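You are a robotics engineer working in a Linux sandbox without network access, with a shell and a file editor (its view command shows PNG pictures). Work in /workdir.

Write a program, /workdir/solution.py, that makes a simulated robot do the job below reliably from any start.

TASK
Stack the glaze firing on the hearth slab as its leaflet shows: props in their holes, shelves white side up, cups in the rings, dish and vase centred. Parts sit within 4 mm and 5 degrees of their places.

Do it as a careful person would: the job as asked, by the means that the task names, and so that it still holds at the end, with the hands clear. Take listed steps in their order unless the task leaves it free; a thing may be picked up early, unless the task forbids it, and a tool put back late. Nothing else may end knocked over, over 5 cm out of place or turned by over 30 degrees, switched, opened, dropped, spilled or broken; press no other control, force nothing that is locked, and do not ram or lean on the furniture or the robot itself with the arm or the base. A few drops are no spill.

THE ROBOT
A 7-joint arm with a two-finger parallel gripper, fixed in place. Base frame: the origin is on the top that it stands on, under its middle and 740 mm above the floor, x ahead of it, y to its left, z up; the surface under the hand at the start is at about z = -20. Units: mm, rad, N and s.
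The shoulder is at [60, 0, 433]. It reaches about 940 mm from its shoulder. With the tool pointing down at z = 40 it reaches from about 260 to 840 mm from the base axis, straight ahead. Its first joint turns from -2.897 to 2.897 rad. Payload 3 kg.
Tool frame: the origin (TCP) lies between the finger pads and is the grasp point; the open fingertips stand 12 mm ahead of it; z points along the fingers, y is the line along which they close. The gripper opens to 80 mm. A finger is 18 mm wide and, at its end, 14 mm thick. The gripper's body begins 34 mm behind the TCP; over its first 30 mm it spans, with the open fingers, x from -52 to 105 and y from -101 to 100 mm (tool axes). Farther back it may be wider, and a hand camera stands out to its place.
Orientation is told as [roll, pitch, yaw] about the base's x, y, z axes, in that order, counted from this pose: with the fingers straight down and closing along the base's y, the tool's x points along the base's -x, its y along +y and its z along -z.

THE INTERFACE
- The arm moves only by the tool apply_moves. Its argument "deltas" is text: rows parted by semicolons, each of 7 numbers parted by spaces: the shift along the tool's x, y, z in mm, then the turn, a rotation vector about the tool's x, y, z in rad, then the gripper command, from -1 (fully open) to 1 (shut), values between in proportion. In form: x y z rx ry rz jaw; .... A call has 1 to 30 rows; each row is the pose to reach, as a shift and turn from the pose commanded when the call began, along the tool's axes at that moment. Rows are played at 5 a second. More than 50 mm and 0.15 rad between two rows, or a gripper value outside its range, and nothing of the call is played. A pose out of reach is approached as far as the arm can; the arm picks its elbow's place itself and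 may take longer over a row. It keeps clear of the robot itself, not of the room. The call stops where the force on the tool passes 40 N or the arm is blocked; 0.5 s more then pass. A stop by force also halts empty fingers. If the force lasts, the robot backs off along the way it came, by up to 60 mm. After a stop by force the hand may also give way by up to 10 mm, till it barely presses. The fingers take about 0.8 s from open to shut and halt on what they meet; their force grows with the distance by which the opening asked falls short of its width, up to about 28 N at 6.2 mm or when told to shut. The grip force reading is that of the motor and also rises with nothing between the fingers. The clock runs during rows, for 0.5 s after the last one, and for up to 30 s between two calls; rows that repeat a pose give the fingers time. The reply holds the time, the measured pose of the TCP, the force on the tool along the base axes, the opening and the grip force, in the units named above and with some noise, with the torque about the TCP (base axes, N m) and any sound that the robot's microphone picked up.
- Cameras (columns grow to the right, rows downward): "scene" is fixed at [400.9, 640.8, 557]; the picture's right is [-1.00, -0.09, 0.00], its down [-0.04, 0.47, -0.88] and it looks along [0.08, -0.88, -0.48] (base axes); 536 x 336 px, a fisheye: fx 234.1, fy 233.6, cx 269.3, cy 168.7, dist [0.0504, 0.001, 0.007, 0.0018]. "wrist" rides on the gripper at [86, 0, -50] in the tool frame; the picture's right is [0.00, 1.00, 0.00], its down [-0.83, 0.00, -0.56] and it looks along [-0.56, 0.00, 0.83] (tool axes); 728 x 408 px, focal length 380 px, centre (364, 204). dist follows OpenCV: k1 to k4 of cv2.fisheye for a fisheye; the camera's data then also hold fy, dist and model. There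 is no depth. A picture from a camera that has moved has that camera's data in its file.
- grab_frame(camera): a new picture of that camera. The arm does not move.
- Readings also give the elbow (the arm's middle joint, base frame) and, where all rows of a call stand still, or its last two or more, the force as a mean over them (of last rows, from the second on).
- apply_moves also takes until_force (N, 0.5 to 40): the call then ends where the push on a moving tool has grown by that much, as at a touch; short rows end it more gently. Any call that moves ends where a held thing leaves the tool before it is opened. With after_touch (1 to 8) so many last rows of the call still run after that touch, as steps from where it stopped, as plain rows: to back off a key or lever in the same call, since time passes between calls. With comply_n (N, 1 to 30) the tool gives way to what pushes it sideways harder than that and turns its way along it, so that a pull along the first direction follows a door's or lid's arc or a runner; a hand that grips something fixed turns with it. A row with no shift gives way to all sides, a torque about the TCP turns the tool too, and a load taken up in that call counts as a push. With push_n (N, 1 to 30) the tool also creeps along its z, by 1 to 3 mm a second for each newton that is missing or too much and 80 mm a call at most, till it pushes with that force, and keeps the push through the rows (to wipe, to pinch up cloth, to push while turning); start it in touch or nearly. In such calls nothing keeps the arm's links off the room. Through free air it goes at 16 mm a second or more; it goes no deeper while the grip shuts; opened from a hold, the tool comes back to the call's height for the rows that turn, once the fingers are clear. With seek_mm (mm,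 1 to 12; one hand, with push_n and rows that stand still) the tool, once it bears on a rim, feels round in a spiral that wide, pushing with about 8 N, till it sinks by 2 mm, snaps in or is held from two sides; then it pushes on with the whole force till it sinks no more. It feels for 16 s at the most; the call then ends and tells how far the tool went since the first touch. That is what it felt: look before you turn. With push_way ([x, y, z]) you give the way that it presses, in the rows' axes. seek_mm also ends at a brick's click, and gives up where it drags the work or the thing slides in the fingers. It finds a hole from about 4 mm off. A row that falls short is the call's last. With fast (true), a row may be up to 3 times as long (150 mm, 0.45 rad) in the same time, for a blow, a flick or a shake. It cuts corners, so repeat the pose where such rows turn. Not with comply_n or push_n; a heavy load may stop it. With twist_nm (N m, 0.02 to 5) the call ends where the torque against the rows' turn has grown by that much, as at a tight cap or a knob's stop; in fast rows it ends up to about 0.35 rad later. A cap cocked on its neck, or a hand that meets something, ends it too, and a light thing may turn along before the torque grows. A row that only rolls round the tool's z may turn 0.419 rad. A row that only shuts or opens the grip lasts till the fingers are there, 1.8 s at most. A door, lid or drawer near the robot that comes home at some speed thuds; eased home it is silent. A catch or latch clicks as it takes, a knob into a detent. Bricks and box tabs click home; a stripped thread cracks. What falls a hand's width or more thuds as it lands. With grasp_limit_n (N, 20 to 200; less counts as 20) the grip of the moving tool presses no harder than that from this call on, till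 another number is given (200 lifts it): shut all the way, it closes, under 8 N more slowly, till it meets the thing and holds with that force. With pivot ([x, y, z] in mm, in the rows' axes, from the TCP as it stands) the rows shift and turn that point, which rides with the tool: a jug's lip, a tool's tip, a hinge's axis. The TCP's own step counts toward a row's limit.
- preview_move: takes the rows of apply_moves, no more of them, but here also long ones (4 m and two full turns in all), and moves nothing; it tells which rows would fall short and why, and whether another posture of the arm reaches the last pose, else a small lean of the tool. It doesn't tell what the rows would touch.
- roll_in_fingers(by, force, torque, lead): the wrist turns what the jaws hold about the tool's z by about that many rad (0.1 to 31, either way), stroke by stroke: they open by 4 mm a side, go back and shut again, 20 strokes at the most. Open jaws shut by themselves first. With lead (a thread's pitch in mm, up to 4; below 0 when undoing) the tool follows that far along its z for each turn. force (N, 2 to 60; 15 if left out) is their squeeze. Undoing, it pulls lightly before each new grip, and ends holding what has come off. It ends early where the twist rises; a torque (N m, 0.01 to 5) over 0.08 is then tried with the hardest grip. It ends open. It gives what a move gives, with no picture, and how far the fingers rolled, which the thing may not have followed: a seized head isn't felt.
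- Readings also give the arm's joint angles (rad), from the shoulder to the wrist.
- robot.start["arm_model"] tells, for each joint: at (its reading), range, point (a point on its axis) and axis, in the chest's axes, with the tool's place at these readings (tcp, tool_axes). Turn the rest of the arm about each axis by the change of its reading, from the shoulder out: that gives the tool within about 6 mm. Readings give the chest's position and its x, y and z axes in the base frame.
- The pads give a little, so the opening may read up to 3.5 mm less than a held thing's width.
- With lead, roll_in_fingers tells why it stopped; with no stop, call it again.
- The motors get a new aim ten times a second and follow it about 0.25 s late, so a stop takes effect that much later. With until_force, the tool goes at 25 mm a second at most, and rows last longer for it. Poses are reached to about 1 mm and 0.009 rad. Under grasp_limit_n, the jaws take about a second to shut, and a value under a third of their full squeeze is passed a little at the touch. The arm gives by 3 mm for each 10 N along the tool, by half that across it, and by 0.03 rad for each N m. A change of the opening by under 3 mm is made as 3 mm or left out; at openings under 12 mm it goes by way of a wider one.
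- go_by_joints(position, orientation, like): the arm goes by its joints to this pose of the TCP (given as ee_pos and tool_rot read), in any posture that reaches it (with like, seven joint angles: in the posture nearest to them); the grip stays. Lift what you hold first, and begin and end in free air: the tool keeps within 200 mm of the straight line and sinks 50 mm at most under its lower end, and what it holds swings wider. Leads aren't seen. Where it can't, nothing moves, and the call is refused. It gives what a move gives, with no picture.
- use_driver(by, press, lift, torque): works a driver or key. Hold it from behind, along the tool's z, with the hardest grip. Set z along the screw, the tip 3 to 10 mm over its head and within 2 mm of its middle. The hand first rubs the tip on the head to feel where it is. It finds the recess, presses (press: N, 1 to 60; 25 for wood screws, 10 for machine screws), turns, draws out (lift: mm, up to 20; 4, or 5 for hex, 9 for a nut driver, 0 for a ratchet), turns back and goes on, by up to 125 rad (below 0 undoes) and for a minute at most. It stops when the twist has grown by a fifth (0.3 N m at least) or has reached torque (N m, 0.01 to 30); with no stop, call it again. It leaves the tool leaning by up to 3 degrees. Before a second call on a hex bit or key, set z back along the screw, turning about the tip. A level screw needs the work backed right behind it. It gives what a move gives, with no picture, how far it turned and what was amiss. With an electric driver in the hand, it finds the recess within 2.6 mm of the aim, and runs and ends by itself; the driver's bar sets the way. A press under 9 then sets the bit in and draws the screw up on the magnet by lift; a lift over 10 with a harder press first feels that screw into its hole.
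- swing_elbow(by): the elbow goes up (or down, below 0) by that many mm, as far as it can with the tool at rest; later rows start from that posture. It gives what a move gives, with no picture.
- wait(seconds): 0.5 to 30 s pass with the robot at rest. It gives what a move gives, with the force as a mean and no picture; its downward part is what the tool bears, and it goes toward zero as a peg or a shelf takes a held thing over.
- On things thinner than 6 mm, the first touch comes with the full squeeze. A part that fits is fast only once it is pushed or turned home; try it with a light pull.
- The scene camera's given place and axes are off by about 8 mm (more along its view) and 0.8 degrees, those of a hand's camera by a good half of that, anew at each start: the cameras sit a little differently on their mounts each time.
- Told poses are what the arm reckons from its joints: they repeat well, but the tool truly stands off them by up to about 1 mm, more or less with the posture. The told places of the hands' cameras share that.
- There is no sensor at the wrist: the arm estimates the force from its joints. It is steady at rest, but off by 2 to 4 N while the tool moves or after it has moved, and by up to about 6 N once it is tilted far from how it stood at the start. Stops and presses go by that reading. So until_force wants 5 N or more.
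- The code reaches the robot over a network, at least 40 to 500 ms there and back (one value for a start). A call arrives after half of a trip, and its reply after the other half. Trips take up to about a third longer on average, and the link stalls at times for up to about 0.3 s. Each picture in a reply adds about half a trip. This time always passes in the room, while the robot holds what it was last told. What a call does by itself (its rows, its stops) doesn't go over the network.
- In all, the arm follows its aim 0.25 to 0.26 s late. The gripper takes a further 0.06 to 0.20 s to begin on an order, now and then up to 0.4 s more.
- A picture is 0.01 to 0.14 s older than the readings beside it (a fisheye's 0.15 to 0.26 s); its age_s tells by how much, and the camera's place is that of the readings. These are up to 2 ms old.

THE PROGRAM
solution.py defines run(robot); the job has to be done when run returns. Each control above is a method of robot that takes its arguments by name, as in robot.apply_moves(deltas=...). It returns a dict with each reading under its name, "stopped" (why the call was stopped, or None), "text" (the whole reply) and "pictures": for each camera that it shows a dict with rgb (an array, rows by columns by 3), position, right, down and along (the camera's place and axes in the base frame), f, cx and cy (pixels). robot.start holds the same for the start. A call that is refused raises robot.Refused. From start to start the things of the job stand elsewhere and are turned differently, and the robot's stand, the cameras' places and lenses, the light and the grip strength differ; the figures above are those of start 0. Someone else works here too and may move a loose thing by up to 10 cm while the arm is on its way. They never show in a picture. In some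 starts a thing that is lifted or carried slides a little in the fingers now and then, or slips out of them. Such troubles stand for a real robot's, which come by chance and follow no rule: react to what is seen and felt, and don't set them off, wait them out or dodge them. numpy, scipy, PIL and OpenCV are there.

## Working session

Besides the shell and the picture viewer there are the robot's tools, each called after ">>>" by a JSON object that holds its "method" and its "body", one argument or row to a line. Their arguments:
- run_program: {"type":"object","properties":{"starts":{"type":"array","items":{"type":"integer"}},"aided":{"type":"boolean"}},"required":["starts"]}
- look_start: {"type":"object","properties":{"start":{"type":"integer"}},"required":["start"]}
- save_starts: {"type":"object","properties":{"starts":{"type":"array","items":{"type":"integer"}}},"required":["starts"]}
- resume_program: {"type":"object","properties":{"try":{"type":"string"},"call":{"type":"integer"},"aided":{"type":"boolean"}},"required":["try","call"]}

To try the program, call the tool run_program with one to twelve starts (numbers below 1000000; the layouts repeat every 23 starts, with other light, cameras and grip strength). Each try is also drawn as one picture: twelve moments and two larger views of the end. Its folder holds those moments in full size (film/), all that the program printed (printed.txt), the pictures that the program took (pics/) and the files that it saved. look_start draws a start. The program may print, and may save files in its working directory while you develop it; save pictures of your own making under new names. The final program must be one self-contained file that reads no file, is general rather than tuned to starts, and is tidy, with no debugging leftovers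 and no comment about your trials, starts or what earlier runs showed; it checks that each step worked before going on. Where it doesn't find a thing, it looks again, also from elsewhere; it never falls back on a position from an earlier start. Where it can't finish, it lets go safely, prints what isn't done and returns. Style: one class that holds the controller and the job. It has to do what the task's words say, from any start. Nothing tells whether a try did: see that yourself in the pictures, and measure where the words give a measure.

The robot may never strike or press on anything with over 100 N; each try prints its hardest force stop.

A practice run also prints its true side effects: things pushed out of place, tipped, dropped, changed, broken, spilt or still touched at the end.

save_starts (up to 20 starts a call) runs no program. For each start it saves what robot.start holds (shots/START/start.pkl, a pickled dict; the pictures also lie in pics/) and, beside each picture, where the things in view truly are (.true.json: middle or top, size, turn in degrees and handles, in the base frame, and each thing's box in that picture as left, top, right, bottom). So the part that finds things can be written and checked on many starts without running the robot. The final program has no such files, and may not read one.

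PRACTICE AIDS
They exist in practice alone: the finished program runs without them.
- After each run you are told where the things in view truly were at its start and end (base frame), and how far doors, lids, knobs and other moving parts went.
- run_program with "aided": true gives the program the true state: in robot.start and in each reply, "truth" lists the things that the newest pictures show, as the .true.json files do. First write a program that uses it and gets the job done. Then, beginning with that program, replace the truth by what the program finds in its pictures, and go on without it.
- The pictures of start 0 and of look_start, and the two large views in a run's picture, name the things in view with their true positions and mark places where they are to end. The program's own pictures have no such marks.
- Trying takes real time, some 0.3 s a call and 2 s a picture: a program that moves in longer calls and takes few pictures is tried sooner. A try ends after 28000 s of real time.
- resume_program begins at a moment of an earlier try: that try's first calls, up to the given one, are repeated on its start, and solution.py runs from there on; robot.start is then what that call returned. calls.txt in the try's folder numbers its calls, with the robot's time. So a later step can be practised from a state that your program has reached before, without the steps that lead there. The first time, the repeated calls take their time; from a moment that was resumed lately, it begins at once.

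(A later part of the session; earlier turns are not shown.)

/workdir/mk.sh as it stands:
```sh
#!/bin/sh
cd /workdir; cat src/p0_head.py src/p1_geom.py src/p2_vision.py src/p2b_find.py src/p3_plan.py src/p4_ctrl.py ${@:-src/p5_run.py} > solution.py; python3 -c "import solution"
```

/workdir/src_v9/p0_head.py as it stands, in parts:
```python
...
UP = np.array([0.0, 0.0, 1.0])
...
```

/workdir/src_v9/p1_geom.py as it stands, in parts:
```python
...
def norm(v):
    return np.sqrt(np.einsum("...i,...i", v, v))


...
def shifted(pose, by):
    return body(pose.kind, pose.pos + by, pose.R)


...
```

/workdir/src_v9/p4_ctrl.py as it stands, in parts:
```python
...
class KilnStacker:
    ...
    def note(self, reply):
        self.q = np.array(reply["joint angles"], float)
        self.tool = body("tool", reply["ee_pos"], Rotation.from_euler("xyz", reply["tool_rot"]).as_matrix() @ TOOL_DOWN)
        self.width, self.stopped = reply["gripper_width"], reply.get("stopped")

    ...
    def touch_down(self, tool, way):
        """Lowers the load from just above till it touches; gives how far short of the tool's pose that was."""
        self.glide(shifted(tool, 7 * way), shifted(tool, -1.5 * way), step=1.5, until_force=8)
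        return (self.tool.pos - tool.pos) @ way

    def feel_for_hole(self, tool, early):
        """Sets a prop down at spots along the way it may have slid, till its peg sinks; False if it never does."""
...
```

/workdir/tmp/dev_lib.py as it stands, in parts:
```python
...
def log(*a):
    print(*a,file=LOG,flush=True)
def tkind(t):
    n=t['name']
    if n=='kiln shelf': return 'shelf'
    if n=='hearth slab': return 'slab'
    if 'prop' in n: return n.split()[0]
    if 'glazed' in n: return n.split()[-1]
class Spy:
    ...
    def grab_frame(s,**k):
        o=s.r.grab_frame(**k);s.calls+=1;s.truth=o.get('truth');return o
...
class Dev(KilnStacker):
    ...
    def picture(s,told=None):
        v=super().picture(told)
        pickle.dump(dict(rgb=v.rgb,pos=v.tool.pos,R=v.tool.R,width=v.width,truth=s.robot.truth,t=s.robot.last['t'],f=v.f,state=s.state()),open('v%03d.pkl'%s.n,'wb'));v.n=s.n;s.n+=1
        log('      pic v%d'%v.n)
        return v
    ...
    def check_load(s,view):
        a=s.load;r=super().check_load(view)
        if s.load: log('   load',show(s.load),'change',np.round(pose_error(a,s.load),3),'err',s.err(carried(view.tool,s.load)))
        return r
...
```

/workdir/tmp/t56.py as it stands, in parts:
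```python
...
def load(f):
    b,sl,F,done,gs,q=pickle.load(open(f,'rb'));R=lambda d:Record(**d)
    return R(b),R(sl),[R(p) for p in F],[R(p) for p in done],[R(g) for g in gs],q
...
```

```bash
cd /workdir; ./mk.sh tmp/dev_lib.py tmp/dev_run.py; rm -f log.txt; cat src/p3_plan.py
```

```text
# ---------------------------------------------------------------- grasps and ways

GRIP_DEPTHS = {"tall": (14, 22, 32), "short": (13, 20), "cup": (16, 10, 5, 25, 33), "dish": (6, 10), "vase": (7, 50)}
SLACK, STAND_OFF = 13.0, 70.0


def gripping(point, along, closing, short_by=0.0):
    return body("tool", point - short_by * along, np.column_stack([np.cross(closing, along), closing, along]))


@functools.lru_cache(None)
def grips(kind):
    """The ways to hold a part, best first: the tool in the part's axes, the width held and a cost."""
    found = []
    if kind == "shelf":
        corners = SHELF_FLAT / 0.866 * heading(np.arange(30, 360, 60) * DEG)
        for angle, side in itertools.product(np.radians([128, 135, 143, 150, 158, 165, 172, 180]), (1, -1)):
            edge = SHELF_FLAT / np.cos((angle + 30 * DEG) % (60 * DEG) - 30 * DEG)
            tool = gripping((edge - 22) * heading(angle), -heading(angle), side * UP)
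            rays = to_local(tool, corners) - CAMERA_AT
            corner_shows = (unit(rays[np.argmin(norm(rays))]) @ CAMERA_AXES[:, 2]) > np.cos(21 * DEG)
            found.append(Record(tool=tool, width=2 * SHELF_HALF, cost=2 * abs(angle - 160 * DEG) + 2.2 * ~corner_shows))
        return sorted(found, key=lambda grip: grip.cost)
    part = body(kind, np.zeros(3), np.eye(3))
    pad = np.array([(x, 0, z) for x in np.linspace(-9, 9, 7) for z in np.linspace(-9, 12, 15)])
    for depth, lean, short_by, side in itertools.product(
            GRIP_DEPTHS[kind], np.radians(np.arange(0, 141, 10)), (0, 4, 7, 9), (1, -1)):
        if kind == "cup" and depth > HALF[kind] and lean < 95 * DEG:
            continue
        if short_by > 7 and (kind not in PROPS or abs(lean - 80 * DEG) > 25 * DEG):
            continue
        along = -np.array([np.sin(lean), 0, np.cos(lean)])
        tool = gripping((HALF[kind] - depth) * UP, along, np.array([0.0, side, 0]), short_by)
        x, _, z = to_world(tool, pad).T
        width = 2 * np.sqrt(np.max((radius_at(kind, z) ** 2 - x ** 2) * (z < HALF[kind])))
        ways = backed(tool, np.linspace(0, 40, 6)[:, None])
        if gap(ways.pos, ways.R, hand_balls(width + SLACK), [part]).min() > 3:
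            spare = depth - short_by * np.cos(lean) - PEG * (kind in PROPS)
            cost = 0.8 * lean + 0.02 * short_by ** 2 * np.sin(lean) + 0.12 * max(8 - spare, 0) + 0.01 * short_by
            if spare > -1:
                found.append(Record(tool=tool, width=width, cost=cost + 3 * (short_by > 7)))
    if kind in PROPS:  # end to end, by the shoulders beside its pegs
        found.append(Record(tool=gripping(np.zeros(3), heading(0), UP, 19), width=2 * (HALF[kind] - PEG), cost=6.0))
    return sorted(found, key=lambda grip: grip.cost)


def turned_copies(thing, both_ends=False, degrees=10):
    """The poses in which a part looks the same."""
    turns = rot(2, np.arange(0, 360, 120 if thing.kind == "shelf" else degrees) * DEG)
    if both_ends and thing.kind in PROPS:
        turns = np.concatenate([turns, rot(0, np.pi) @ turns])
    return body(thing.kind, np.tile(thing.pos, (len(turns), 1)), thing.R @ turns)


def tools_on(copies, grip):
    return body("tool", copies.pos + copies.R @ grip.tool.pos, copies.R @ grip.tool.R)


def tipped_shelves(goal, grip, tip):
    """A shelf's poses with its far hole on the peg and the held side raised, as the wide hand may need."""
    poses = []
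    for R in turned_copies(goal).R:
        near = unit(R @ grip.tool.pos)
        pivot = min(to_world(goal, HOLES - SHELF_HALF * UP), key=lambda hole: hole @ near) - 13.5 * near
        tipping = turn(np.cross(near, UP) * tip)
        poses.append((pivot + tipping @ (goal.pos - pivot), tipping @ R))
    return body("shelf", *zip(*poses))


def way_out(part, obstacles):
    """The shift that lifts a part off its place, as nearly straight up as its neighbours allow."""
    if part.kind == "shelf":
        normal = part.R[:, 2]
        return 70 * unit(UP - normal * normal[2]) if abs(normal[2]) < 0.7 else 45 * UP
    ways = np.vstack([UP] + [unit(UP + k * heading(np.arange(12) * 30 * DEG)) for k in (0.4, 1.0)])
    steps = np.array([10, 25, 40, 55])[:, None, None]
    gaps = gap(steps * ways, np.eye(3), np.pad(skin(part), ((0, 0), (0, 1))), obstacles)
    return 55 * ways[np.argmax(np.minimum(gaps / [[4], [8], [10], [10]], 1).min(0) + 1.2 * ways[:, 2])]


def crowding(tools, width, opening, lift, obstacles, least):
    """A cost for how near the hand comes to things as it backs off open or lifts shut; inf at a touch."""
    back = backed(tools, np.array([0, 15, 32, 50, STAND_OFF])[:, None, None])
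    up = shifted(tools, np.array([0.3, 0.65, 1])[:, None, None] * lift)
    cost = 0
    for fixed, ample in ((True, 6.0), (False, 11.0)):
        things = [thing for thing in obstacles if (thing.kind == "block") == fixed]
        room = np.minimum(gap(back.pos, tools.R, hand_balls(opening), things).min(0),
                          gap(up.pos, tools.R, hand_balls(width), things).min(0))
        cost = cost + np.where(room < least, np.inf, 3 * (np.maximum(ample - room, 0) / (ample - 2)) ** 2)
    return cost


def strain(q):
    """A cost for postures near a joint's end, at full stretch or with the elbow far aside."""
    room = np.minimum(q - JOINT_LOW, JOINT_HIGH - q)
    return ((np.maximum(0.3 - room, 0) ** 2).sum(-1) * 12 + 8 * np.maximum(0.95 - q[..., 3], 0) ** 2
            + 0.5 * q[..., 2] ** 2 + 3 * np.maximum(0.3 - q[..., 1], 0) * np.abs(q[..., 2]))


def ranked_postures(tool, near, obstacles):
    """The postures for a pose that keep the arm clear, and their costs, best first."""
    q = postures(tool)
    q = q[q[:, 3] > STRETCHED]
    if not len(q):
        return q, np.zeros(0)
    room = arm_gap(q, obstacles)
    cost = strain(q) + 0.2 * norm(q - near) + 2 * (np.maximum(30 - room, 0) / 24) ** 2
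    order = [i for i in np.argsort(cost) if room[i] > 6]
    return q[order], cost[order]


def best_stand(copies, grip, opening, lift, near, obstacles, limit, extra=0.0, least=2.0):
    """The cheapest way for the hand to be at one of a part's poses, with its postures there."""
    tools = tools_on(copies, grip)
    flange = norm(tools.pos - WRIST[2] * tools.R[..., 2] - SHOULDER)
    costs = extra + 0.6 * tilt_of(-tools.R[..., 2]) ** 2 * (copies.kind != "shelf")
    chosen = np.flatnonzero((tools.R[:, 2, 2] < 0.1) & (flange < 806) & (costs < limit))
    if len(chosen):
        chosen = chosen[gap(tools.pos[chosen], tools.R[chosen], hand_balls(opening), obstacles) >= least]
    if not len(chosen):
        return None
    tools = body("tool", tools.pos[chosen], tools.R[chosen])
    costs = costs[chosen] + crowding(tools, grip.width, opening, lift, obstacles, least)
    best = None
    for i in np.argsort(costs):
        if costs[i] >= limit:
            break
        tool = body("tool", tools.pos[i], tools.R[i])
        for q, cost in list(zip(*ranked_postures(tool, near, obstacles)))[:12:4]:
            if costs[i] + cost >= limit:
                break
            ends = [follow(q, backed(tool, STAND_OFF)), follow(q, shifted(tool, lift))]
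            if all(end is not None for end in ends) and arm_gap(np.array(ends), obstacles).min() > 6:
                limit = costs[i] + cost
                best = Record(tool=tool, q=q, q_back=ends[0], q_up=ends[1], lift=lift, opening=opening,
                              cost=limit, part=body(copies.kind, copies.pos[chosen[i]], copies.R[chosen[i]]))
    return best


def plan_take(part, grip, lift, near, obstacles, limit=np.inf):
    if part.kind == "shelf":
        return plan_put(part, grip, near, obstacles, limit)
    return best_stand(turned_copies(part, both_ends=True), grip, grip.width + SLACK, lift, near, obstacles, limit)


def boxed_in(part, near, obstacles, limit=13.0):
    """Whether no grip gets at a part with the usual room to spare."""
    lift = way_out(part, obstacles)
    return not any(plan_take(part, grip, lift, near, obstacles, limit - grip.cost) for grip in grips(part.kind))


def ways_to_take(part, near, obstacles, limit=13.0):
    """The grips that get at a round part and the hand's stands for them, best first; tight ones if no other does."""
    lift = way_out(part, obstacles)
    takes = [(grip, plan_take(part, grip, lift, near, obstacles, limit - grip.cost)) for grip in grips(part.kind)]
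    if not any(take for _, take in takes):
        copies = turned_copies(part, both_ends=True, degrees=3)
        takes = [(grip, best_stand(copies, grip, grip.width + 6, lift, near, obstacles, limit, least=0.7))
                 for grip in grips(part.kind)]
    return sorted((entry for entry in takes if entry[1]), key=lambda entry: entry[0].cost + entry[1].cost)


def plan_put(goal, grip, near, obstacles, limit=np.inf):
    if goal.kind != "shelf":
        return best_stand(turned_copies(goal), grip, grip.width + 10, 45 * UP, near, obstacles, limit)
    if goal.R[2, 2] < 0.99:
        obstacles = [thing for thing in obstacles if thing.kind != "block" or thing.name != "rack"]
        return best_stand(turned_copies(goal), grip, grip.width + SLACK, way_out(goal, []), near, obstacles, limit)
    best = None
    for tip in np.radians([0, 2, 4, 6, 7.5, 9, 11]):
        opening = grip.width + 8 + 4 * SHELF_FLAT * np.sin(tip)
        best = best_stand(tipped_shelves(goal, grip, tip), grip, opening, 35 * UP, near, obstacles,
                          best.cost if best else limit, 14 * tip) or best
    return best


def plan_move(part, goal, near, obstacles, limit=np.inf):
    """The cheapest grip with which a part can be both taken and set at a goal, or None."""
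    lift, best = way_out(part, obstacles), None
    for grip in grips(part.kind):
        if grip.cost >= limit:
            break
        take = plan_take(part, grip, lift, near, obstacles, limit - grip.cost)
        put = take and plan_put(goal, grip, take.q, obstacles, limit - grip.cost - take.cost)
        if put:
            best = Record(part=part, goal=goal, grip=grip, take=take, put=put, cost=grip.cost + take.cost + put.cost)
            limit = best.cost - 0.15
    return best


def resting_places(kind, board, obstacles):
    """A round part's poses at the roomiest spots on the board: those standing, and those lying."""
    xs, ys = np.arange(-360, 361, 15.0), np.arange(-110, 111, 15.0)
    spots = to_world(board, np.stack(np.broadcast_arrays(xs, ys[:, None], BOARD_Z), -1).reshape(-1, 3))
    room = np.min([distance(thing, spots + 8 * UP) for thing in obstacles
                   if thing.kind != "block" or thing.name not in ("table", "board")], 0)
    merit = np.where(room > HALF[kind] + 12, np.minimum(room, 90) - 0.2 * norm(spots - SHOULDER), -np.inf)
    yaws = np.arange(0, 360, 30) * DEG if kind != "dish" else []
    standing, lying = [], []
    while np.isfinite(merit.max()) and len(standing) < 6:
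        spot = spots[merit.argmax()]
        merit[norm(spots - spot) < 80] = -np.inf
        standing.append(body(kind, spot + HALF[kind] * UP, np.eye(3)))
        lying += [body(kind, spot + PROFILES[kind][:, 0].max() * UP, frame_along(heading(yaw))) for yaw in yaws]
    return standing, lying


def onward_grips(kind, goals, near, obstacles):
    """The grips with which a part can be set at one of the goals, each with the cost of that."""
    found = []
    for grip in grips(kind):
        cost = 8.0
        for goal in goals:
            put = plan_put(goal, grip, near, obstacles, cost)
            cost = put.cost if put else cost
        if cost < 8:
            found.append((grip, grip.cost + cost))
    return sorted(found, key=lambda entry: entry[1])


def plan_detour(part, goals, board, near, obstacles, limit=26.0):
    """A move to a place on the board from which a part can go on to one of the goals, if any are given.

    The part is stood up if that serves. If not it is laid down: a prop for the goals, a pot for being stood up.
    """
    takes, best = ways_to_take(part, near, obstacles), None
    if not takes:
        return None
    standing, lying = resting_places(part.kind, board, obstacles if goals else obstacles + [part])
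    for poses, aims in (standing, goals), (lying, goals if part.kind in PROPS or not goals else standing[:3]):
        onwards = onward_grips(part.kind, aims, near, obstacles)
        for tried, pose in enumerate(poses):
            if best and best.cost < 6 + 0.2 * tried:
                return best
            if np.all(np.less(pose_error(part, pose), (25, 20 * DEG))):
                continue
            onward = np.inf if goals else 0.0
            spare = limit - takes[0][0].cost - takes[0][1].cost
            for grip, cost in onwards:
                take = plan_take(pose, grip, 55 * UP, near, obstacles, min(onward, spare) - cost)
                onward = take.cost + cost if take else onward
            for grip, take in takes if poses is standing else takes[:10]:
                put = plan_put(pose, grip, take.q, obstacles, limit - onward - grip.cost - take.cost)
                if put:
                    limit = onward + grip.cost + take.cost + put.cost
                    best = Record(part=part, goal=pose, grip=grip, take=take, put=put, cost=limit)
        if best and part.kind not in PROPS:
            break
    return best


def in_the_way(goal, parts):
    """The loose parts that a part would meet as it comes down to a goal, or that a shelf there would bury."""
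    if goal.kind == "shelf":
        return [part for part in parts if norm((part.pos - goal.pos)[:2]) < 105 and part.pos[2] > SLAB_Z]
    way = np.vstack([skin(goal), skin(goal) + 40 * UP])
    return [part for part in parts if distance(part, way).min() < 4]


def without(part, things):
    return [thing for thing in things if thing is not part]


def choose_move(goals, parts, fixed, board, near):
    """The next move of a part to one of the goals, by way of the board if need be, or None.

    Lying parts go first, since they leave the hand the least choice.
    """
    kind, options = goals[0].kind, []
    suited = sorted((part for part in parts if part.kind == kind),
                    key=lambda part: (abs(part.R[2, 2]) > 0.95, norm(part.pos - goals[0].pos)))
    for part in suited:
        obstacles, move = fixed + without(part, parts), None
        free = [goal for goal in goals if not in_the_way(goal, without(part, parts))]
        if not free or boxed_in(part, near, obstacles):
            continue
        for goal in free:
            move = plan_move(part, goal, near, obstacles, move.cost - 0.3 if move else 12) or move
        if kind != "shelf" and (not move or move.cost > 7):
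            move = plan_detour(part, free, board, near, obstacles, move.cost - 1.5 if move else 22) or move
        if move and move.take.cost < 2.5 and kind != "shelf":
            return move
        options += [move] if move else []
    return min(options, key=lambda move: move.take.cost + 0.5 * move.cost, default=None)


def make_room(goals, parts, fixed, board, near):
    """A move to the open board, for when none leads to the goals.

    First come parts that block the goals, then those that only a tight grasp can get out from between fixed things,
    then the neighbours of those that are wanted, and last the parts that box each other in.
    """
    wanted = [part for part in parts if part.kind == goals[0].kind]
    shelves = [part for part in parts if part.kind == "shelf"]
    apart = [min([np.inf] + [distance(part, other.pos) for part in without(other, wanted)]) for other in parts]
    neighbours = [parts[i] for i in np.argsort(apart) if apart[i] < 120]
    for part in itertools.chain(
            (part for goal in goals for part in in_the_way(goal, parts)),
            (part for part in wanted if boxed_in(part, near, fixed + without(part, shelves))),
            (part for part in neighbours if not boxed_in(part, near, fixed + without(part, parts))),
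            (part for part in wanted + neighbours if boxed_in(part, near, fixed + without(part, parts)))):
        move = part.kind != "shelf" and plan_detour(part, [], board, near, fixed + without(part, parts))
        if move:
            return move
    return None


def plan_push(part, near, obstacles):
    """A stroke of one open finger that shoves a part over its floor to where a grip gets at it, or None."""
    random, count, points, strokes = np.random.default_rng(0), 1500, skin(part), []
    R = turn(random.normal(0, 0.4, (count, 3)) * [1, 1, 0]) @ rot(2, random.uniform(0, 7, count)) @ TOOL_DOWN
    fingertips = 12 * R[..., 2] + random.choice([-47, 47], (count, 1)) * R[..., 1]
    hand = Record(tool=body("tool", np.zeros(3), np.eye(3)), width=80)
    bearings = np.arctan2(part.R[1, 2], part.R[0, 2]) + np.arange(8) * 45 * DEG
    for way, length in itertools.product(heading(bearings), (20, 35, 70)):
        path = np.outer(np.linspace(0, length, 6), way)
        room = gap(path + 5 * UP, np.eye(3), np.pad(points, ((0, 0), (0, 1))), obstacles)
        if room.min() < min(room[0] - 0.5, 2) or np.ptp(ground(part.pos + path, obstacles)) > 1:
            continue
        behind = part.pos - (((part.pos - points) @ way).max() + 16) * way
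        pos = np.r_[behind[:2], points[:, 2].min() + 8] - fingertips
        free = gap(pos, R, hand_balls(80), [part]) > 3
        stroke = best_stand(body("tool", pos[free], R[free]), hand, 80, (length + 8) * way, near, obstacles, 10)
        if stroke:
            rolling = abs(np.cross(way, part.R[:, 2])[2])
            strokes.append((stroke.cost + 0.02 * length + 3 * rolling, stroke, shifted(part, path[-1])))
    for _, stroke, end in sorted(strokes, key=lambda entry: entry[0]):
        if not boxed_in(end, near, obstacles):
            return Record(**{**vars(stroke), "part": part})
    return None


def choose_push(goals, parts, fixed, near):
    """A stroke that frees a boxed-in part which is wanted for the goals or blocks them, or None."""
    for part in parts:
        obstacles = fixed + without(part, parts)
        matters = part.kind == goals[0].kind or any(in_the_way(goal, [part]) for goal in goals)
        if matters and part.kind != "shelf" and boxed_in(part, near, obstacles):
            stroke = plan_push(part, near, obstacles)
            if stroke:
                return stroke
    return None


def route(start, goal, cover, obstacles, ceiling, area=None):
    """Postures that lead by straight joint motions to a goal, soon rising over the ceiling; or None.

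    If an area is given, the tool goes no farther out of it than it is at the ends.
    """
    ends = np.array([start, goal])
    end_tools = tool_at(ends)

    def rooms(q, tools):
        return np.array([gap(tools.pos, tools.R, cover, obstacles), arm_gap(q, obstacles),
                         gap(tools.pos, tools.R, cover, [ceiling])])

    def clear(a, b, ease):
        q = np.linspace(a, b, int(np.abs(a - b).max() / 0.035) + 3)
        tools = tool_at(q)
        if area and distance(area, tools.pos).max() > max(distance(area, end_tools.pos).max(), 0) + 8:
            return False
        way = np.minimum(norm(tools.pos[:, None] - end_tools.pos), 300 * norm(q[:, None] - ends) - 3)
        wanted = (end_rooms[:, None] - 2 + np.array([0.12, 0.05, 0.3])[:, None, None] * way * ease).min(2)
        return (rooms(q, tools) > np.minimum(wanted, np.array([[28], [16], [10]]) * ease)).all()

    def raised(q, lift):
        straight_up = follow(q, shifted(tool_at(q), 45 * lift * UP)) if area else None
        return q - 0.07 * lift * np.eye(7)[1] if straight_up is None else straight_up

    end_rooms = rooms(ends, end_tools)
    end_rooms -= 0.2 * np.abs(end_rooms)
    if clear(start, goal, 1.0):
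        return [goal]
    random = np.random.default_rng(0)
    detours = [([0.5], [k]) for k in range(1, 9)] + [([0.08, 0.92], ks) for ks in itertools.product(range(9), repeat=2)]
    detours.sort(key=lambda detour: np.mean(detour[1]) + 0.3 * len(detour[1]))
    for stray, (shares, lifts) in itertools.product((0, 0.1) if area else (0, 0.1, 0.2, 0.35, 0.5), detours):
        vias = start + np.outer(shares, goal - start) + random.normal(0, stray, (len(shares), 7))
        vias = np.array([raised(via, lift) for via, lift in zip(vias, lifts)])
        way = [start, *vias, goal]
        if within_limits(vias).all() and all(clear(a, b, 1 - 1.5 * stray) for a, b in zip(way, way[1:])):
            return way[1:]
    return None


def bulge(tools, cover):
    """How far a run of the tool's poses takes its balls off the direct way, or three times how far it dips."""
    shares = np.linspace(0, 1, len(tools.pos))[:, None]
    direct = tools.R[0] @ turn(shares * turn_of(tools.R[0].T @ tools.R[-1]))
    aside = tools.pos - np.linspace(tools.pos[0], tools.pos[-1], len(shares))
    off = norm(aside[:, None] + cover[:, :3] @ np.swapaxes(tools.R - direct, 1, 2))
    return max(off.max(), 3 * (tools.pos[[0, -1], 2].min() - tools.pos[:, 2].min()))


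def viewpoints(target, direction, reach, wide, near, cover, obstacles):
    """Postures from which the camera sees a target about as asked, best first.

    The camera is to look along a direction from so far off, with the picture's long side
    along the direction `wide` if one is given.
    """
    random, count = np.random.default_rng(1), 2500
    spread = random.uniform(0.2, 1, (count, 1))
    ray = unit(unit(np.array(direction, float)) + random.normal(0, 0.3, (count, 3)) * spread)
    far = reach * np.exp(random.normal(0, 0.2, (count, 1)) * spread)
    side = random.normal(size=(count, 3))
    if wide is not None:
        side = 0.4 * spread * side + np.outer(random.choice([-1, 1], count), wide)
    down = unit(np.cross(ray, side))
    aside = random.normal(0, 0.12, (count, 3)) * spread * [1, 1.5, 0]
    R = np.stack([np.cross(down, ray), down, ray], -1) @ turn(aside - [0.06, 0, 0]) @ CAMERA_AXES.T
    pos = target - far * ray - R @ CAMERA_AT
    costs = (4 * norm(ray - unit(np.array(direction, float))) + 3 * np.abs(np.log(far[:, 0] / reach))
             + 2 * norm(aside) + 0.5 * (1 + R[:, 2, 2]))
    if wide is not None:
        costs += 2 * np.abs(down @ wide)
    costs[(norm(pos - WRIST[2] * R[..., 2] - SHOULDER) > 795) | (gap(pos, R, cover, obstacles) < 25)] = np.inf
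    found = []
    for i in np.argsort(costs)[:np.isfinite(costs).sum()]:
        q, cost = ranked_postures(body("tool", pos[i], R[i]), near, obstacles)
        if len(q):
            found.append((costs[i] + 0.6 * cost[0] + 0.15 * norm(q[0] - near), q[0]))
        if len(found) >= 25:
            break
    return [q for _, q in sorted(found, key=lambda entry: entry[0])]
```

>>> {"method": "run_program", "body": {
  "starts": [214],
  "aided": true
}}

```text
start 214: the program ran to its end; ended at 737 s after 457 calls; force stops 0; side effects: none; picture: runs/037_start214/film.png
truly, at the start (base frame, mm): tall kiln prop middle [645.0, 399.0, 31.0], turned -125.0 degrees; tall kiln prop middle [618.0, 468.0, 31.0], turned 9.0 degrees; tall kiln prop middle [546.0, 613.0, -7.0], turned -43.0 degrees; glazed sake cup middle [861.0, 205.0, 12.0], turned -41.0 degrees; glazed sake cup middle [767.0, 97.0, 12.0], turned -41.0 degrees; glazed sake cup middle [709.0, 369.0, 12.0], turned 117.0 degrees; kiln shelf middle [337.0, 457.0, 71.0], turned 141.0 degrees; short kiln prop middle [745.0, 324.0, 19.0], turned -14.0 degrees; short kiln prop middle [358.0, 698.0, -7.0], turned -131.0 degrees; short kiln prop middle [373.0, 494.0, 18.0], turned 128.0 degrees; glazed salt dish middle [603.0, 78.0, 7.0], turned 26.0 degrees; kiln shelf middle [277.0, 397.0, 71.0], turned 141.0 degrees; glazed posy vase middle [843.0, 10.0, 33.0], turned 171.0 degrees; leaflet middle [515.0, -81.0, 113.0], turned 138.0 degrees; hearth slab middle [569.0, 286.0, 5.0], turned 135.0 degrees; leaflet middle [217.0, 245.0, 113.0], turned 135.0 degrees
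truly, at the end (base frame, mm): tall kiln prop middle [557.0, 352.0, 52.0], turned 5.0 degrees; tall kiln prop middle [528.0, 244.0, 52.0], turned -16.0 degrees; glazed sake cup middle [528.0, 301.0, 37.0], turned 141.0 degrees; kiln shelf middle [573.0, 290.0, 147.0], turned 135.0 degrees; short kiln prop middle [557.0, 351.0, 120.0], turned 1.0 degrees; short kiln prop middle [635.0, 274.0, 120.0], turned -21.0 degrees; short kiln prop middle [527.0, 245.0, 120.0], turned 20.0 degrees; kiln shelf middle [574.0, 290.0, 92.0], turned -105.0 degrees; glazed posy vase middle [574.0, 290.0, 193.0], turned -163.0 degrees; hearth slab middle [569.0, 286.0, 5.0], turned 135.0 degrees; kiln board middle [573.0, 290.0, 1.0], turned 135.0 degrees
The firing is stacked.
t 737.3 calls 457 cpu 188
```

```bash
cd /workdir; grep -n "STATE\|choose_move\|touch_down\|feel_for" runs/037_start214/log.txt | cut -c1-220 | sed -n 25,70p
```

```text
470:STATE 223 cpu 123
471:    . choose_move move shelf[276.  397.4  71.3][0.7  0.7  0.17] -> shelf[572.  290.9  92. ][0. 0. 1.] cost 6.4 lean 90 1.8s
519:  > touch_down tool[590.5 225.  115. ][-0.24  0.96 -0.15] [0. 0. 1.]
521:  < touch_down -1.5317851966191256
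557:STATE 262 cpu 134
558:    . choose_move move short[372.1 494.6  17.7][-0.45 -0.47  0.76] -> short[526.9 245.6 119.5][0. 0. 1.] cost 5.4 lean 70 8.1s
597:  > touch_down tool[530.5 240.2 134.8][-0.54  0.77 -0.35] [0. 0. 1.]
599:  < touch_down -0.15614617083696203
643:STATE 301 cpu 146
644:    . choose_move move short[357.1 698.2  -6.3][-0.75  0.66  0.  ] -> short[633.9 274.5 119.5][0. 0. 1.] cost 3.8 lean 70 6.9s
686:  > touch_down tool[638.2 268.4 128.3][-0.54  0.77 -0.34] [0. 0. 1.]
688:  < touch_down 1.023886388870693
701:STATE 327 cpu 154
702:    . choose_move move short[744.4 325.2  18.5][0. 0. 1.] -> short[555.3 352.7 119.5][0. 0. 1.] cost 0.6 lean 0 7.1s
743:  > touch_down tool[555.7 352.1 132.6][ 0.  0. -1.] [0. 0. 1.]
745:  < touch_down 0.009479458636292293
757:STATE 353 cpu 163
758:    . choose_move move dish[602.7  79.3   7. ][0. 0. 1.] -> dish[572.  290.9 112. ][0. 0. 1.] cost 0.6 lean 0 3.5s
802:  > touch_down tool[571.9 290.7 117.1][ 0. -0. -1.] [0. 0. 1.]
804:  < touch_down 0.13025013958083775
836:STATE 387 cpu 171
837:    . choose_move move shelf[336.1 457.7  71.5][0.7  0.7  0.17] -> shelf[572.  290.9 147. ][0. 0. 1.] cost 2.1 lean 90 1.8s
885:  > touch_down tool[519.8 320.3 146.9][ 0.87 -0.5   0.  ] [0. 0. 1.]
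887:  < touch_down -0.4056629865735033
914:STATE 424 cpu 180
915:    . choose_move move vase[842.8  11.1  33. ][0. 0. 1.] -> vase[572.  290.9 193. ][0. 0. 1.] cost 0.9 lean 10 5.5s
954:  > touch_down tool[572.5 291.  227.4][ 0.14 -0.11 -0.98] [0. 0. 1.]
956:  < touch_down 0.21882267036824032
```

```bash
cd /workdir; cat > solution.py <<'E'
import pickle, numpy as np
def run(robot):
    s=robot.start
    print({k:v for k,v in s.items() if k not in('pictures','truth','arm_model','text')})
    g=robot.grab_frame(camera='wrist'); 
    for t in g['truth']:
        if 'kiln' in t['name'] or 'glazed' in t['name']: print({k:v for k,v in t.items() if k not in('box',)})
    g=robot.grab_frame(camera='scene'); 
    for t in g['truth']:
        if 'kiln' in t['name'] or 'glazed' in t['name']: print({k:v for k,v in t.items() if k in('name','centre','tilt')})
E
```

```text
(no output)
```

>>> {"method": "resume_program", "body": {
  "try": "036_start214",
  "call": 308,
  "aided": true
}}

```text
start 214: the program ran to its end; ended at 551 s after 2 calls; force stops 0; side effects: kiln prop11 is still touched; picture: runs/038_start214/film.png
truly, at the start (base frame, mm): tall kiln prop middle [645.0, 399.0, 31.0], turned -125.0 degrees; tall kiln prop middle [618.0, 468.0, 31.0], turned 9.0 degrees; tall kiln prop middle [546.0, 613.0, -7.0], turned -43.0 degrees; glazed sake cup middle [861.0, 205.0, 12.0], turned -41.0 degrees; glazed sake cup middle [767.0, 97.0, 12.0], turned -41.0 degrees; glazed sake cup middle [709.0, 369.0, 12.0], turned 117.0 degrees; kiln shelf middle [337.0, 457.0, 71.0], turned 141.0 degrees; short kiln prop middle [745.0, 324.0, 19.0], turned -14.0 degrees; short kiln prop middle [358.0, 698.0, -7.0], turned -131.0 degrees; short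 kiln prop middle [373.0, 494.0, 18.0], turned 128.0 degrees; glazed salt dish middle [603.0, 78.0, 7.0], turned 26.0 degrees; kiln shelf middle [277.0, 397.0, 71.0], turned 141.0 degrees; glazed posy vase middle [843.0, 10.0, 33.0], turned 171.0 degrees; leaflet middle [515.0, -81.0, 113.0], turned 138.0 degrees; hearth slab middle [569.0, 286.0, 5.0], turned 135.0 degrees; leaflet middle [217.0, 245.0, 113.0], turned 135.0 degrees
truly, at the end (base frame, mm): tall kiln prop middle [557.0, 351.0, 52.0], turned 4.0 degrees; tall kiln prop middle [528.0, 244.0, 52.0], turned -16.0 degrees; glazed sake cup middle [528.0, 301.0, 37.0], turned 141.0 degrees; kiln shelf middle [337.0, 457.0, 71.0], turned 141.0 degrees; short kiln prop middle [745.0, 324.0, 19.0], turned -14.0 degrees; short kiln prop middle [634.0, 275.0, 128.0], turned -31.0 degrees; short kiln prop middle [528.0, 245.0, 120.0], turned 23.0 degrees; glazed salt dish middle [603.0, 78.0, 7.0], turned 26.0 degrees; kiln shelf middle [573.0, 290.0, 92.0], turned -105.0 degrees; hearth slab middle [569.0, 286.0, 5.0], turned 135.0 degrees; kiln board middle [573.0, 290.0, 1.0], turned 135.0 degrees; leaflet middle [515.0, -81.0, 113.0], turned 138.0 degrees; leaflet middle [217.0, 245.0, 113.0], turned 135.0 degrees
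entre': [557.0, 351.0, 52.0], 'size': [27.0, 27.0, 78.0], 'yaw': 4.0, 'tilt': 0, 'foot_top_z': [13.0, 91.0]}
{'name': 'tall kiln prop', 'centre': [528.0, 244.0, 52.0], 'size': [27.0, 27.0, 78.0], 'yaw': -16.0, 'tilt': 180, 'foot_top_z': [13.0, 91.0]}
{'name': 'glazed sake cup', 'centre': [606.0, 322.0, 37.0], 'size': [44.0, 42.0, 40.0], 'yaw': -66.0, 'tilt': 0, 'foot_top_z': [17.0, 57.0]}
{'name': 'glazed sake cup', 'centre': [585.0, 246.0, 37.0], 'size': [44.0, 42.0, 40.0], 'yaw': -124.0, 'tilt': 0, 'foot_top_z': [17.0, 57.0]}
{'name': 'glazed sake cup', 'centre': [528.0, 301.0, 37.0], 'size': [44.0, 42.0, 40.0], 'yaw': 141.0, 'tilt': 0, 'foot_top_z': [17.0, 57.0]}
{'name': 'kiln shelf', 'centre': [337.0, 457.0, 71.0], 'size': [159.0, 184.0, 10.0], 'yaw': 141.0, 'tilt': 80, 'foot_top_z': [-47.0, 190.0]}
{'name': 'short kiln prop', 'centre': [745.0, 324.0, 19.0], 'size': [27.0, 27.0, 53.0], 'yaw': -14.0, 'tilt': 0, 'foot_top_z': [-8.0, 45.0]}
{'name': 'short kiln prop', 'centre': [634.0, 275.0, 128.0], 'size': [27.0, 27.0, 53.0], 'yaw': -31.0, 'tilt': 180, 'foot_top_z': [102.0, 155.0]}
{'name': 'short kiln prop', 'centre': [528.0, 245.0, 120.0], 'size': [27.0, 27.0, 53.0], 'yaw': 23.0, 'tilt': 0, 'foot_top_z': [93.0, 146.0]}
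{'name': 'glazed salt dish', 'centre': [603.0, 78.0, 7.0], 'size': [57.0, 54.0, 30.0], 'yaw': 26.0, 'tilt': 0, 'foot_top_z': [-8.0, 22.0]}
{'name': 'kiln shelf', 'centre': [573.0, 290.0, 92.0], 'size': [159.0, 184.0, 10.0], 'yaw': -105.0, 'tilt': 0, 'foot_top_z': [87.0, 97.0]}
{'name': 'glazed posy vase', 'centre': [843.0, 10.0, 33.0], 'size': [54.0, 51.0, 82.0], 'yaw': 171.0, 'tilt': 0, 'foot_top_z': [-8.0, 75.0]}
{'name': 'kiln board', 'centre': [573.0, 290.0, 1.0], 'size': [800.0, 320.0, 42.0], 'yaw': 135.0, 'tilt': 0, 'foot_top_z': [-20.0, 22.0]}
{'name': 'tall kiln prop', 'centre': [557.0, 351.0, 52.0], 'tilt': 0}
{'name': 'tall kiln prop', 'centre': [528.0, 244.0, 52.0], 'tilt': 180}
{'name': 'glazed sake cup', 'centre': [528.0, 301.0, 37.0], 'tilt': 0}
{'name': 'kiln shelf', 'centre': [337.0, 457.0, 71.0], 'tilt': 80}
{'name': 'short kiln prop', 'centre': [745.0, 324.0, 19.0], 'tilt': 0}
{'name': 'short kiln prop', 'centre': [634.0, 275.0, 128.0], 'tilt': 180}
{'name': 'short kiln prop', 'centre': [528.0, 245.0, 120.0], 'tilt': 0}
{'name': 'glazed salt dish', 'centre': [603.0, 78.0, 7.0], 'tilt': 0}
{'name': 'kiln shelf', 'centre': [573.0, 290.0, 92.0], 'tilt': 0}
{'name': 'kiln board', 'centre': [573.0, 290.0, 1.0], 'tilt': 0}
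```

```bash
cd /workdir; head -c 900 runs/038_start214/printed.txt; echo; sed -n 643,700p runs/037_start214/log.txt | cut -c1-200
```

```text
{'stopped': None, 't': 550.5, 'ee_pos': [637.4, 268.3, 138.6], 'tool_rot': [0.0, 1.222, -1.128], 'ft_force': [1.5, 1.7, -1.5], 'mean force': [1.4, 1.74, -1.58], 'torque': [-0.02, -0.28, 0.34], 'gripper_width': 25.6, 'finger_force': 36.8, 'joint angles': [0.194, 1.014, -0.054, 1.473, 1.171, 1.492, 0.616], 'elbow': [367.0, 54.7, 529.9], 'chest position': [0.1, -0.1, 432.9], 'chest axes': [[1.0, 0.0, 0.0], [0.0, 1.0, 0.0], [0.0, 0.0, 1.0]]}
{'name': 'tall kiln prop', 'centre': [635.0, 273.0, 52.0], 'size': [27.0, 27.0, 78.0], 'yaw': -140.0, 'tilt': 0, 'foot_top_z': [13.0, 91.0]}
{'name': 'tall kiln prop', 'centre': [557.0, 351.0, 52.0], 'size': [27.0, 27.0, 78.0], 'yaw': 4.0, 'tilt': 0, 'foot_top_z': [13.0, 91.0]}
{'name': 'tall kiln prop', 'centre': [528.0, 244.0, 52.0], 'size': [27.0, 27.0, 78.0], 'yaw': -16.0, 'tilt': 180, 'foot_top_z': [13.0, 91.0]}
{'name': 'glazed sake cup', 'centre':
STATE 301 cpu 146
    . choose_move move short[357.1 698.2  -6.3][-0.75  0.66  0.  ] -> short[633.9 274.5 119.5][0. 0. 1.] cost 3.8 lean 70 6.9s
> take move short[357.1 698.2  -6.3][-0.75  0.66  0.  ] -> short[633.9 274.5 119.5][0. 0. 1.] cost 3.8 lean 70
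      #302 t514.9 moves1 [627.6 253.6 302.2] w39.6 F [-4.1 -0.3 -1.7]   
      #303 t516.3 joints [551.6 500.9 182.9] w39.6 F [-3.1  1.1 -1.3]  dq0.02 
      #304 t518.4 joints [382.2 676.2  66.1] w39.6 F [-1.  -0.2 -1.2]  dq0.05 
 > sighted_shift short[357.1 698.2  -6.3][-0.75  0.66  0.  ]
      #305 t519.5 wait [382.2 676.3  66.1] w39.6 F [-1.  -0.1 -1.2]   
      pic v66
    . match short [ 0.3 -0.6 -0. ] n75 s0.99 [-0.7 -0.4  0.7]t90
 < sighted_shift [ 0.27 -0.57 -0.02]
      #307 t523.1 moves13 [364.4 691.4   0.3] w39.6 F [-0.6  1.2 -0.6]   
 > sighted_shift short[357.1 698.2  -6.3][-0.75  0.66  0.  ]
      #308 t524.2 wait [364.7 691.2   0.5] w39.6 F [-0.4  1.  -0.8]   
      pic v67
    . match short [ 0.4 -0.5 -0. ] n30 s1.00 [-0.6 -0.4  0.7]t90
 < sighted_shift [ 0.38 -0.54 -0.03]
      #310 t526.2 moves1 [363.6 691.4   0.5] w25.6 F [-0.3  0.5 -0.4]   
      #311 t527.4 moves3 [364.1 692.1  11.2] w25.6 F [-0.8 -0.3 -3.6]   
      #312 t528.8 moves4 [364.3 691.   55. ] w25.6 F [-0.1  0.8 -0.2]   
> put move short[357.1 698.2  -6.3][-0.75  0.66  0.  ] -> short[633.9 274.5 119.5][0. 0. 1.] cost 3.8 lean 70 True
 > lower stand tool[637.7 269.1 128.4][-0.54  0.77 -0.34] q[0.15 1.13 0.01 1.28 0.99 1.59 0.65] open37 True
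      #313 t530.2 joints [401.4 659.3 100.3] w25.6 F [-1.6  2.  -3.6]  dq0.01 
      #314 t532.5 joints [543.9 484.6 152.4] w25.6 F [-3.9  4.3 -1.6]  dq0.03 
      #315 t534.6 joints [625.8 304.3 245.7] w25.6 F [-1.3  2.5 -3.2]  dq0.02 
      #316 t535.6 joints [638.  269.7 173.7] w25.6 F [0.3 1.1 0. ]  dq0.01 
      #317 t536.7 wait [637.9 269.4 173.2] w25.6 F [-0.6  1.4 -0.6]   
      pic v68
    . fit_held short[634.  275.  164.4][0.   0.01 1.  ] 0.1s
   load short[-5.9  0.   9.4][ 0.94  0.01 -0.34] change [0. 0.] err [ 0.  -0.   0.4]t180
  > stack_shift v68 [633.88 274.48 119.5 ]
    . match shelf [ 1.1 -0.2 -0. ] n109 s0.99 [-0.8  0.7 -0. ]t0
    . match short [ 0.2  0.2 -0. ] n63 s0.84 [ 0.   0.7 -0.5]t0
  < stack_shift [ 0.72 -0.31 -0.  ]
      #319 t539.1 moves7 [637.8 268.5 138.2] w25.6 F [0.4 2.6 0.4]   
      #320 t540.2 wait [637.8 268.5 138.3] w25.6 F [0.3 2.6 0.2]   
      pic v69
    . fit_held short[633.9 274.3 129.6][ 0.   -0.01  1.  ] 0.1s
   load short[-5.9 -0.   9.4][ 0.94  0.01 -0.34] change [0. 0.] err [-0.1  0.3  0.6]t180
  > stack_shift v69 [633.88 274.48 119.5 ]
    . match shelf [ 1.1 -0.5  0. ] n116 s0.99 [-0.9  0.5  0. ]t0
    . match short [-0.  -0.1 -0. ] n38 s0.89 [-0.2  0.5 -0.5]t0
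  < stack_shift [ 0.71 -0.61  0.  ]
  > touch_down tool[638.2 268.4 128.3][-0.54  0.77 -0.34] [0. 0. 1.]
      #322 t543.0 moves9 [638.1 268.5 129.3] w25.6 F [-2.4  1.7  5.8]   
  < touch_down 1.023886388870693
 > release 36.999447446311606
      #323 t544.4 moves1 [637.9 268.5 129.2] w36.7 F [-1.2  2.9 -0.2]   
      #324 t545.6 moves3 [649.5 253.3 134.1] w36.7 F [ 0.2  3.4 -0.3]   
      #325 t546.8 moves3 [675.3 214.1 151.7] w36.7 F [-2.8  3.3 -1.3]   
> confirm rec
      #326 t547.9 wait [675.7 214.4 152.3] w36.7 F [-2.1  2.9 -0.9]   
      pic v70
    . match slab [ 0.7 -0.2 -0. ] n16 s1.00 [ 3.7  4.7 12. ]t0
    . match short [0.5 0.4 0. ] n63 s0.95 [-0.6  0.9 -0.5]t180
    . match shelf [ 1.2 -0.2  0.1] n173 s0.95 [-0.8  0.7  0.1]t0
    . match short [0.2 0.4 0. ] n63 s0.89 [ 0.1  1.  -0.5]t0
< confirm True
```

```bash
cd /workdir; cat > tmp/dev_x.py <<'E'

class X(Dev):
    def play(s,rows,**o):
        super().play(rows,**o)
        g=s.robot.r.grab_frame(camera='wrist')
        log('        TRUE',[(tkind(t),t['centre'],t['tilt']) for t in g['truth'] if tkind(t) in('shelf','short','tall') and norm(np.array(t['centre'][:2])-[573,290])<110])
def run(robot):
    k=X(Spy(robot))
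    st=pickle.load(open('/workdir/runs/037_start214/v069.pkl','rb'))['state']
    k.__dict__.update({a:b for a,b in st.items() if a not in('n','k')});k.note(robot.start)
    v=k.picture();k.check_load(v)
    tool=shifted(k.tool,np.array([0.3,0,-10.3]))
    early=k.touch_down(tool,UP)
    k.feel_for_hole(tool,early)
E
./mk.sh tmp/dev_lib.py tmp/dev_x.py; rm -f log.txt
```

```text
(no output)
```

>>> {"method": "resume_program", "body": {
  "try": "036_start214",
  "call": 308,
  "aided": true
}}

```text
start 214: the program ran to its end; ended at 560 s after 10 calls; force stops 0; side effects: kiln prop11 is still touched; picture: runs/039_start214/film.png
truly, at the start (base frame, mm): tall kiln prop middle [645.0, 399.0, 31.0], turned -125.0 degrees; tall kiln prop middle [618.0, 468.0, 31.0], turned 9.0 degrees; tall kiln prop middle [546.0, 613.0, -7.0], turned -43.0 degrees; glazed sake cup middle [861.0, 205.0, 12.0], turned -41.0 degrees; glazed sake cup middle [767.0, 97.0, 12.0], turned -41.0 degrees; glazed sake cup middle [709.0, 369.0, 12.0], turned 117.0 degrees; kiln shelf middle [337.0, 457.0, 71.0], turned 141.0 degrees; short kiln prop middle [745.0, 324.0, 19.0], turned -14.0 degrees; short kiln prop middle [358.0, 698.0, -7.0], turned -131.0 degrees; short kiln prop middle [373.0, 494.0, 18.0], turned 128.0 degrees; glazed salt dish middle [603.0, 78.0, 7.0], turned 26.0 degrees; kiln shelf middle [277.0, 397.0, 71.0], turned 141.0 degrees; glazed posy vase middle [843.0, 10.0, 33.0], turned 171.0 degrees; leaflet middle [515.0, -81.0, 113.0], turned 138.0 degrees; hearth slab middle [569.0, 286.0, 5.0], turned 135.0 degrees; leaflet middle [217.0, 245.0, 113.0], turned 135.0 degrees
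truly, at the end (base frame, mm): tall kiln prop middle [557.0, 351.0, 52.0], turned 4.0 degrees; tall kiln prop middle [528.0, 244.0, 52.0], turned -16.0 degrees; glazed sake cup middle [528.0, 301.0, 37.0], turned 141.0 degrees; kiln shelf middle [337.0, 457.0, 71.0], turned 141.0 degrees; short kiln prop middle [745.0, 324.0, 19.0], turned -14.0 degrees; short kiln prop middle [636.0, 272.0, 120.0], turned -31.0 degrees; short kiln prop middle [529.0, 245.0, 120.0], turned 23.0 degrees; glazed salt dish middle [603.0, 78.0, 7.0], turned 26.0 degrees; kiln shelf middle [574.0, 290.0, 92.0], turned -105.0 degrees; hearth slab middle [569.0, 286.0, 5.0], turned 135.0 degrees; kiln board middle [573.0, 290.0, 1.0], turned 135.0 degrees; leaflet middle [515.0, -81.0, 113.0], turned 138.0 degrees; leaflet middle [217.0, 245.0, 113.0], turned 135.0 degrees
```

```bash
cd /workdir; cat runs/039_start214/log.txt | cut -c1-330
```

```text
      #1 t551.5 wait [637.4 268.3 138.5] w25.6 F [ 1.3  1.7 -1.5]   
      pic v0
    . fit_held short[634.5 274.5 129.7][0. 0. 1.] 0.0s
   load short[-5.9 -0.   9.4][ 0.94  0.01 -0.34] change [0. 0.] err [ 0.5 -0.5  1.7]t180
> touch_down tool[637.7 268.3 128.2][-0.4   0.85 -0.34] [0. 0. 1.]
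      #3 t554.5 moves9 [638.3 267.6 129.4] w25.6 F [-2.2  1.7  0.5] stopped in row 9: the force on the tool changed by as much as was asked; the commanded pose now lies on the row's line, as far along as the tool got  
        TRUE [('tall', [557.0, 351.0, 52.0], 0), ('tall', [527.0, 244.0, 52.0], 180), ('short', [635.0, 274.0, 120.0], 180), ('short', [528.0, 245.0, 120.0], 0), ('shelf', [573.0, 290.0, 92.0], 0)]
< touch_down 1.200000000000017
> feel_for_hole tool[637.7 268.3 128.2][-0.4   0.85 -0.34] 1.200000000000017
      #4 t555.6 moves2 [638.2 267.6 134.2] w25.6 F [ 0.3  2.6 -3.2]   
        TRUE [('tall', [557.0, 351.0, 52.0], 0), ('tall', [527.0, 244.0, 52.0], 180), ('short', [635.0, 274.0, 124.0], 180), ('short', [528.0, 245.0, 120.0], 0), ('shelf', [573.0, 290.0, 92.0], 0)]
      #5 t556.8 moves2 [639.  264.6 138.4] w25.6 F [ 0.6  3.4 -1.1]   
        TRUE [('tall', [557.0, 351.0, 52.0], 0), ('tall', [527.0, 244.0, 52.0], 180), ('short', [636.0, 272.0, 129.0], 180), ('short', [528.0, 245.0, 120.0], 0), ('shelf', [573.0, 290.0, 92.0], 0)]
 > touch_down tool[639.6 264.2 128.2][-0.4   0.85 -0.34] [0. 0. 1.]
      #6 t559.5 moves9 [639.4 265.1 129.4] w25.6 F [-1.   3.1  0.8] stopped in row 9: the force on the tool changed by as much as was asked; the commanded pose now lies on the row's line, as far along as the tool got  
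        TRUE [('tall', [557.0, 351.0, 52.0], 0), ('tall', [528.0, 244.0, 52.0], 180), ('short', [636.0, 272.0, 120.0], 180), ('short', [529.0, 245.0, 120.0], 0), ('shelf', [574.0, 290.0, 92.0], 0)]
 < touch_down 1.200000000000017
< feel_for_hole True
```

```bash
cd /workdir; cat > solution.py <<'E'
import numpy as np
def run(robot):
    s=robot.start
    print({k:v for k,v in s.items() if k in('stopped','t','ee_pos','tool_rot','ft_force','torque','gripper_width')})
    g=robot.grab_frame(camera='wrist')
    print([(t['name'][:6],t['centre'],t['tilt']) for t in g['truth'] if ('prop' in t['name'] or 'shelf' in t['name']) and np.hypot(t['centre'][0]-573,t['centre'][1]-290)<120])
E
```

```text
(no output)
```

>>> {"method": "resume_program", "body": {
  "try": "036_start214",
  "call": 310,
  "aided": true
}}

```text
start 214: the program ran to its end; ended at 554 s after 1 calls; force stops 0; side effects: kiln prop11 is still touched; picture: runs/040_start214/film.png
truly, at the start (base frame, mm): tall kiln prop middle [645.0, 399.0, 31.0], turned -125.0 degrees; tall kiln prop middle [618.0, 468.0, 31.0], turned 9.0 degrees; tall kiln prop middle [546.0, 613.0, -7.0], turned -43.0 degrees; glazed sake cup middle [861.0, 205.0, 12.0], turned -41.0 degrees; glazed sake cup middle [767.0, 97.0, 12.0], turned -41.0 degrees; glazed sake cup middle [709.0, 369.0, 12.0], turned 117.0 degrees; kiln shelf middle [337.0, 457.0, 71.0], turned 141.0 degrees; short kiln prop middle [745.0, 324.0, 19.0], turned -14.0 degrees; short kiln prop middle [358.0, 698.0, -7.0], turned -131.0 degrees; short kiln prop middle [373.0, 494.0, 18.0], turned 128.0 degrees; glazed salt dish middle [603.0, 78.0, 7.0], turned 26.0 degrees; kiln shelf middle [277.0, 397.0, 71.0], turned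 141.0 degrees; glazed posy vase middle [843.0, 10.0, 33.0], turned 171.0 degrees; leaflet middle [515.0, -81.0, 113.0], turned 138.0 degrees; hearth slab middle [569.0, 286.0, 5.0], turned 135.0 degrees; leaflet middle [217.0, 245.0, 113.0], turned 135.0 degrees
truly, at the end (base frame, mm): tall kiln prop middle [586.0, 389.0, 30.0], turned -42.0 degrees; tall kiln prop middle [524.0, 285.0, 30.0], turned 4.0 degrees; glazed sake cup middle [585.0, 246.0, 37.0], turned -124.0 degrees; glazed sake cup middle [533.0, 344.0, 37.0], turned 132.0 degrees; kiln shelf middle [337.0, 457.0, 71.0], turned 141.0 degrees; short kiln prop middle [745.0, 324.0, 19.0], turned -14.0 degrees; short kiln prop middle [634.0, 276.0, 123.0], turned -31.0 degrees; short kiln prop middle [477.0, 126.0, -2.0], turned -74.0 degrees; glazed salt dish middle [603.0, 78.0, 7.0], turned 26.0 degrees; kiln shelf middle [613.0, 335.0, 84.0], turned -158.0 degrees; hearth slab middle [569.0, 286.0, 5.0], turned 135.0 degrees; kiln board middle [573.0, 290.0, 1.0], turned 135.0 degrees; leaflet middle [514.0, -84.0, 113.0], turned 139.0 degrees; leaflet middle [216.0, 245.0, 113.0], turned 135.0 degrees
{'stopped': "stopped in row 9: the force on the tool changed by as much as was asked; the commanded pose now lies on the row's line, as far along as the tool got", 't': 553.4, 'ee_pos': [637.5, 268.5, 132.6], 'tool_rot': [0.002, 1.225, -1.124], 'ft_force': [-2.4, 2.5, 7.7], 'torque': [-0.1, -0.27, 0.13], 'gripper_width': 25.6}
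[('tall k', [586.0, 389.0, 30.0], 90), ('tall k', [524.0, 285.0, 30.0], 90), ('short ', [634.0, 276.0, 123.0], 179), ('kiln s', [613.0, 335.0, 84.0], 8)]
```

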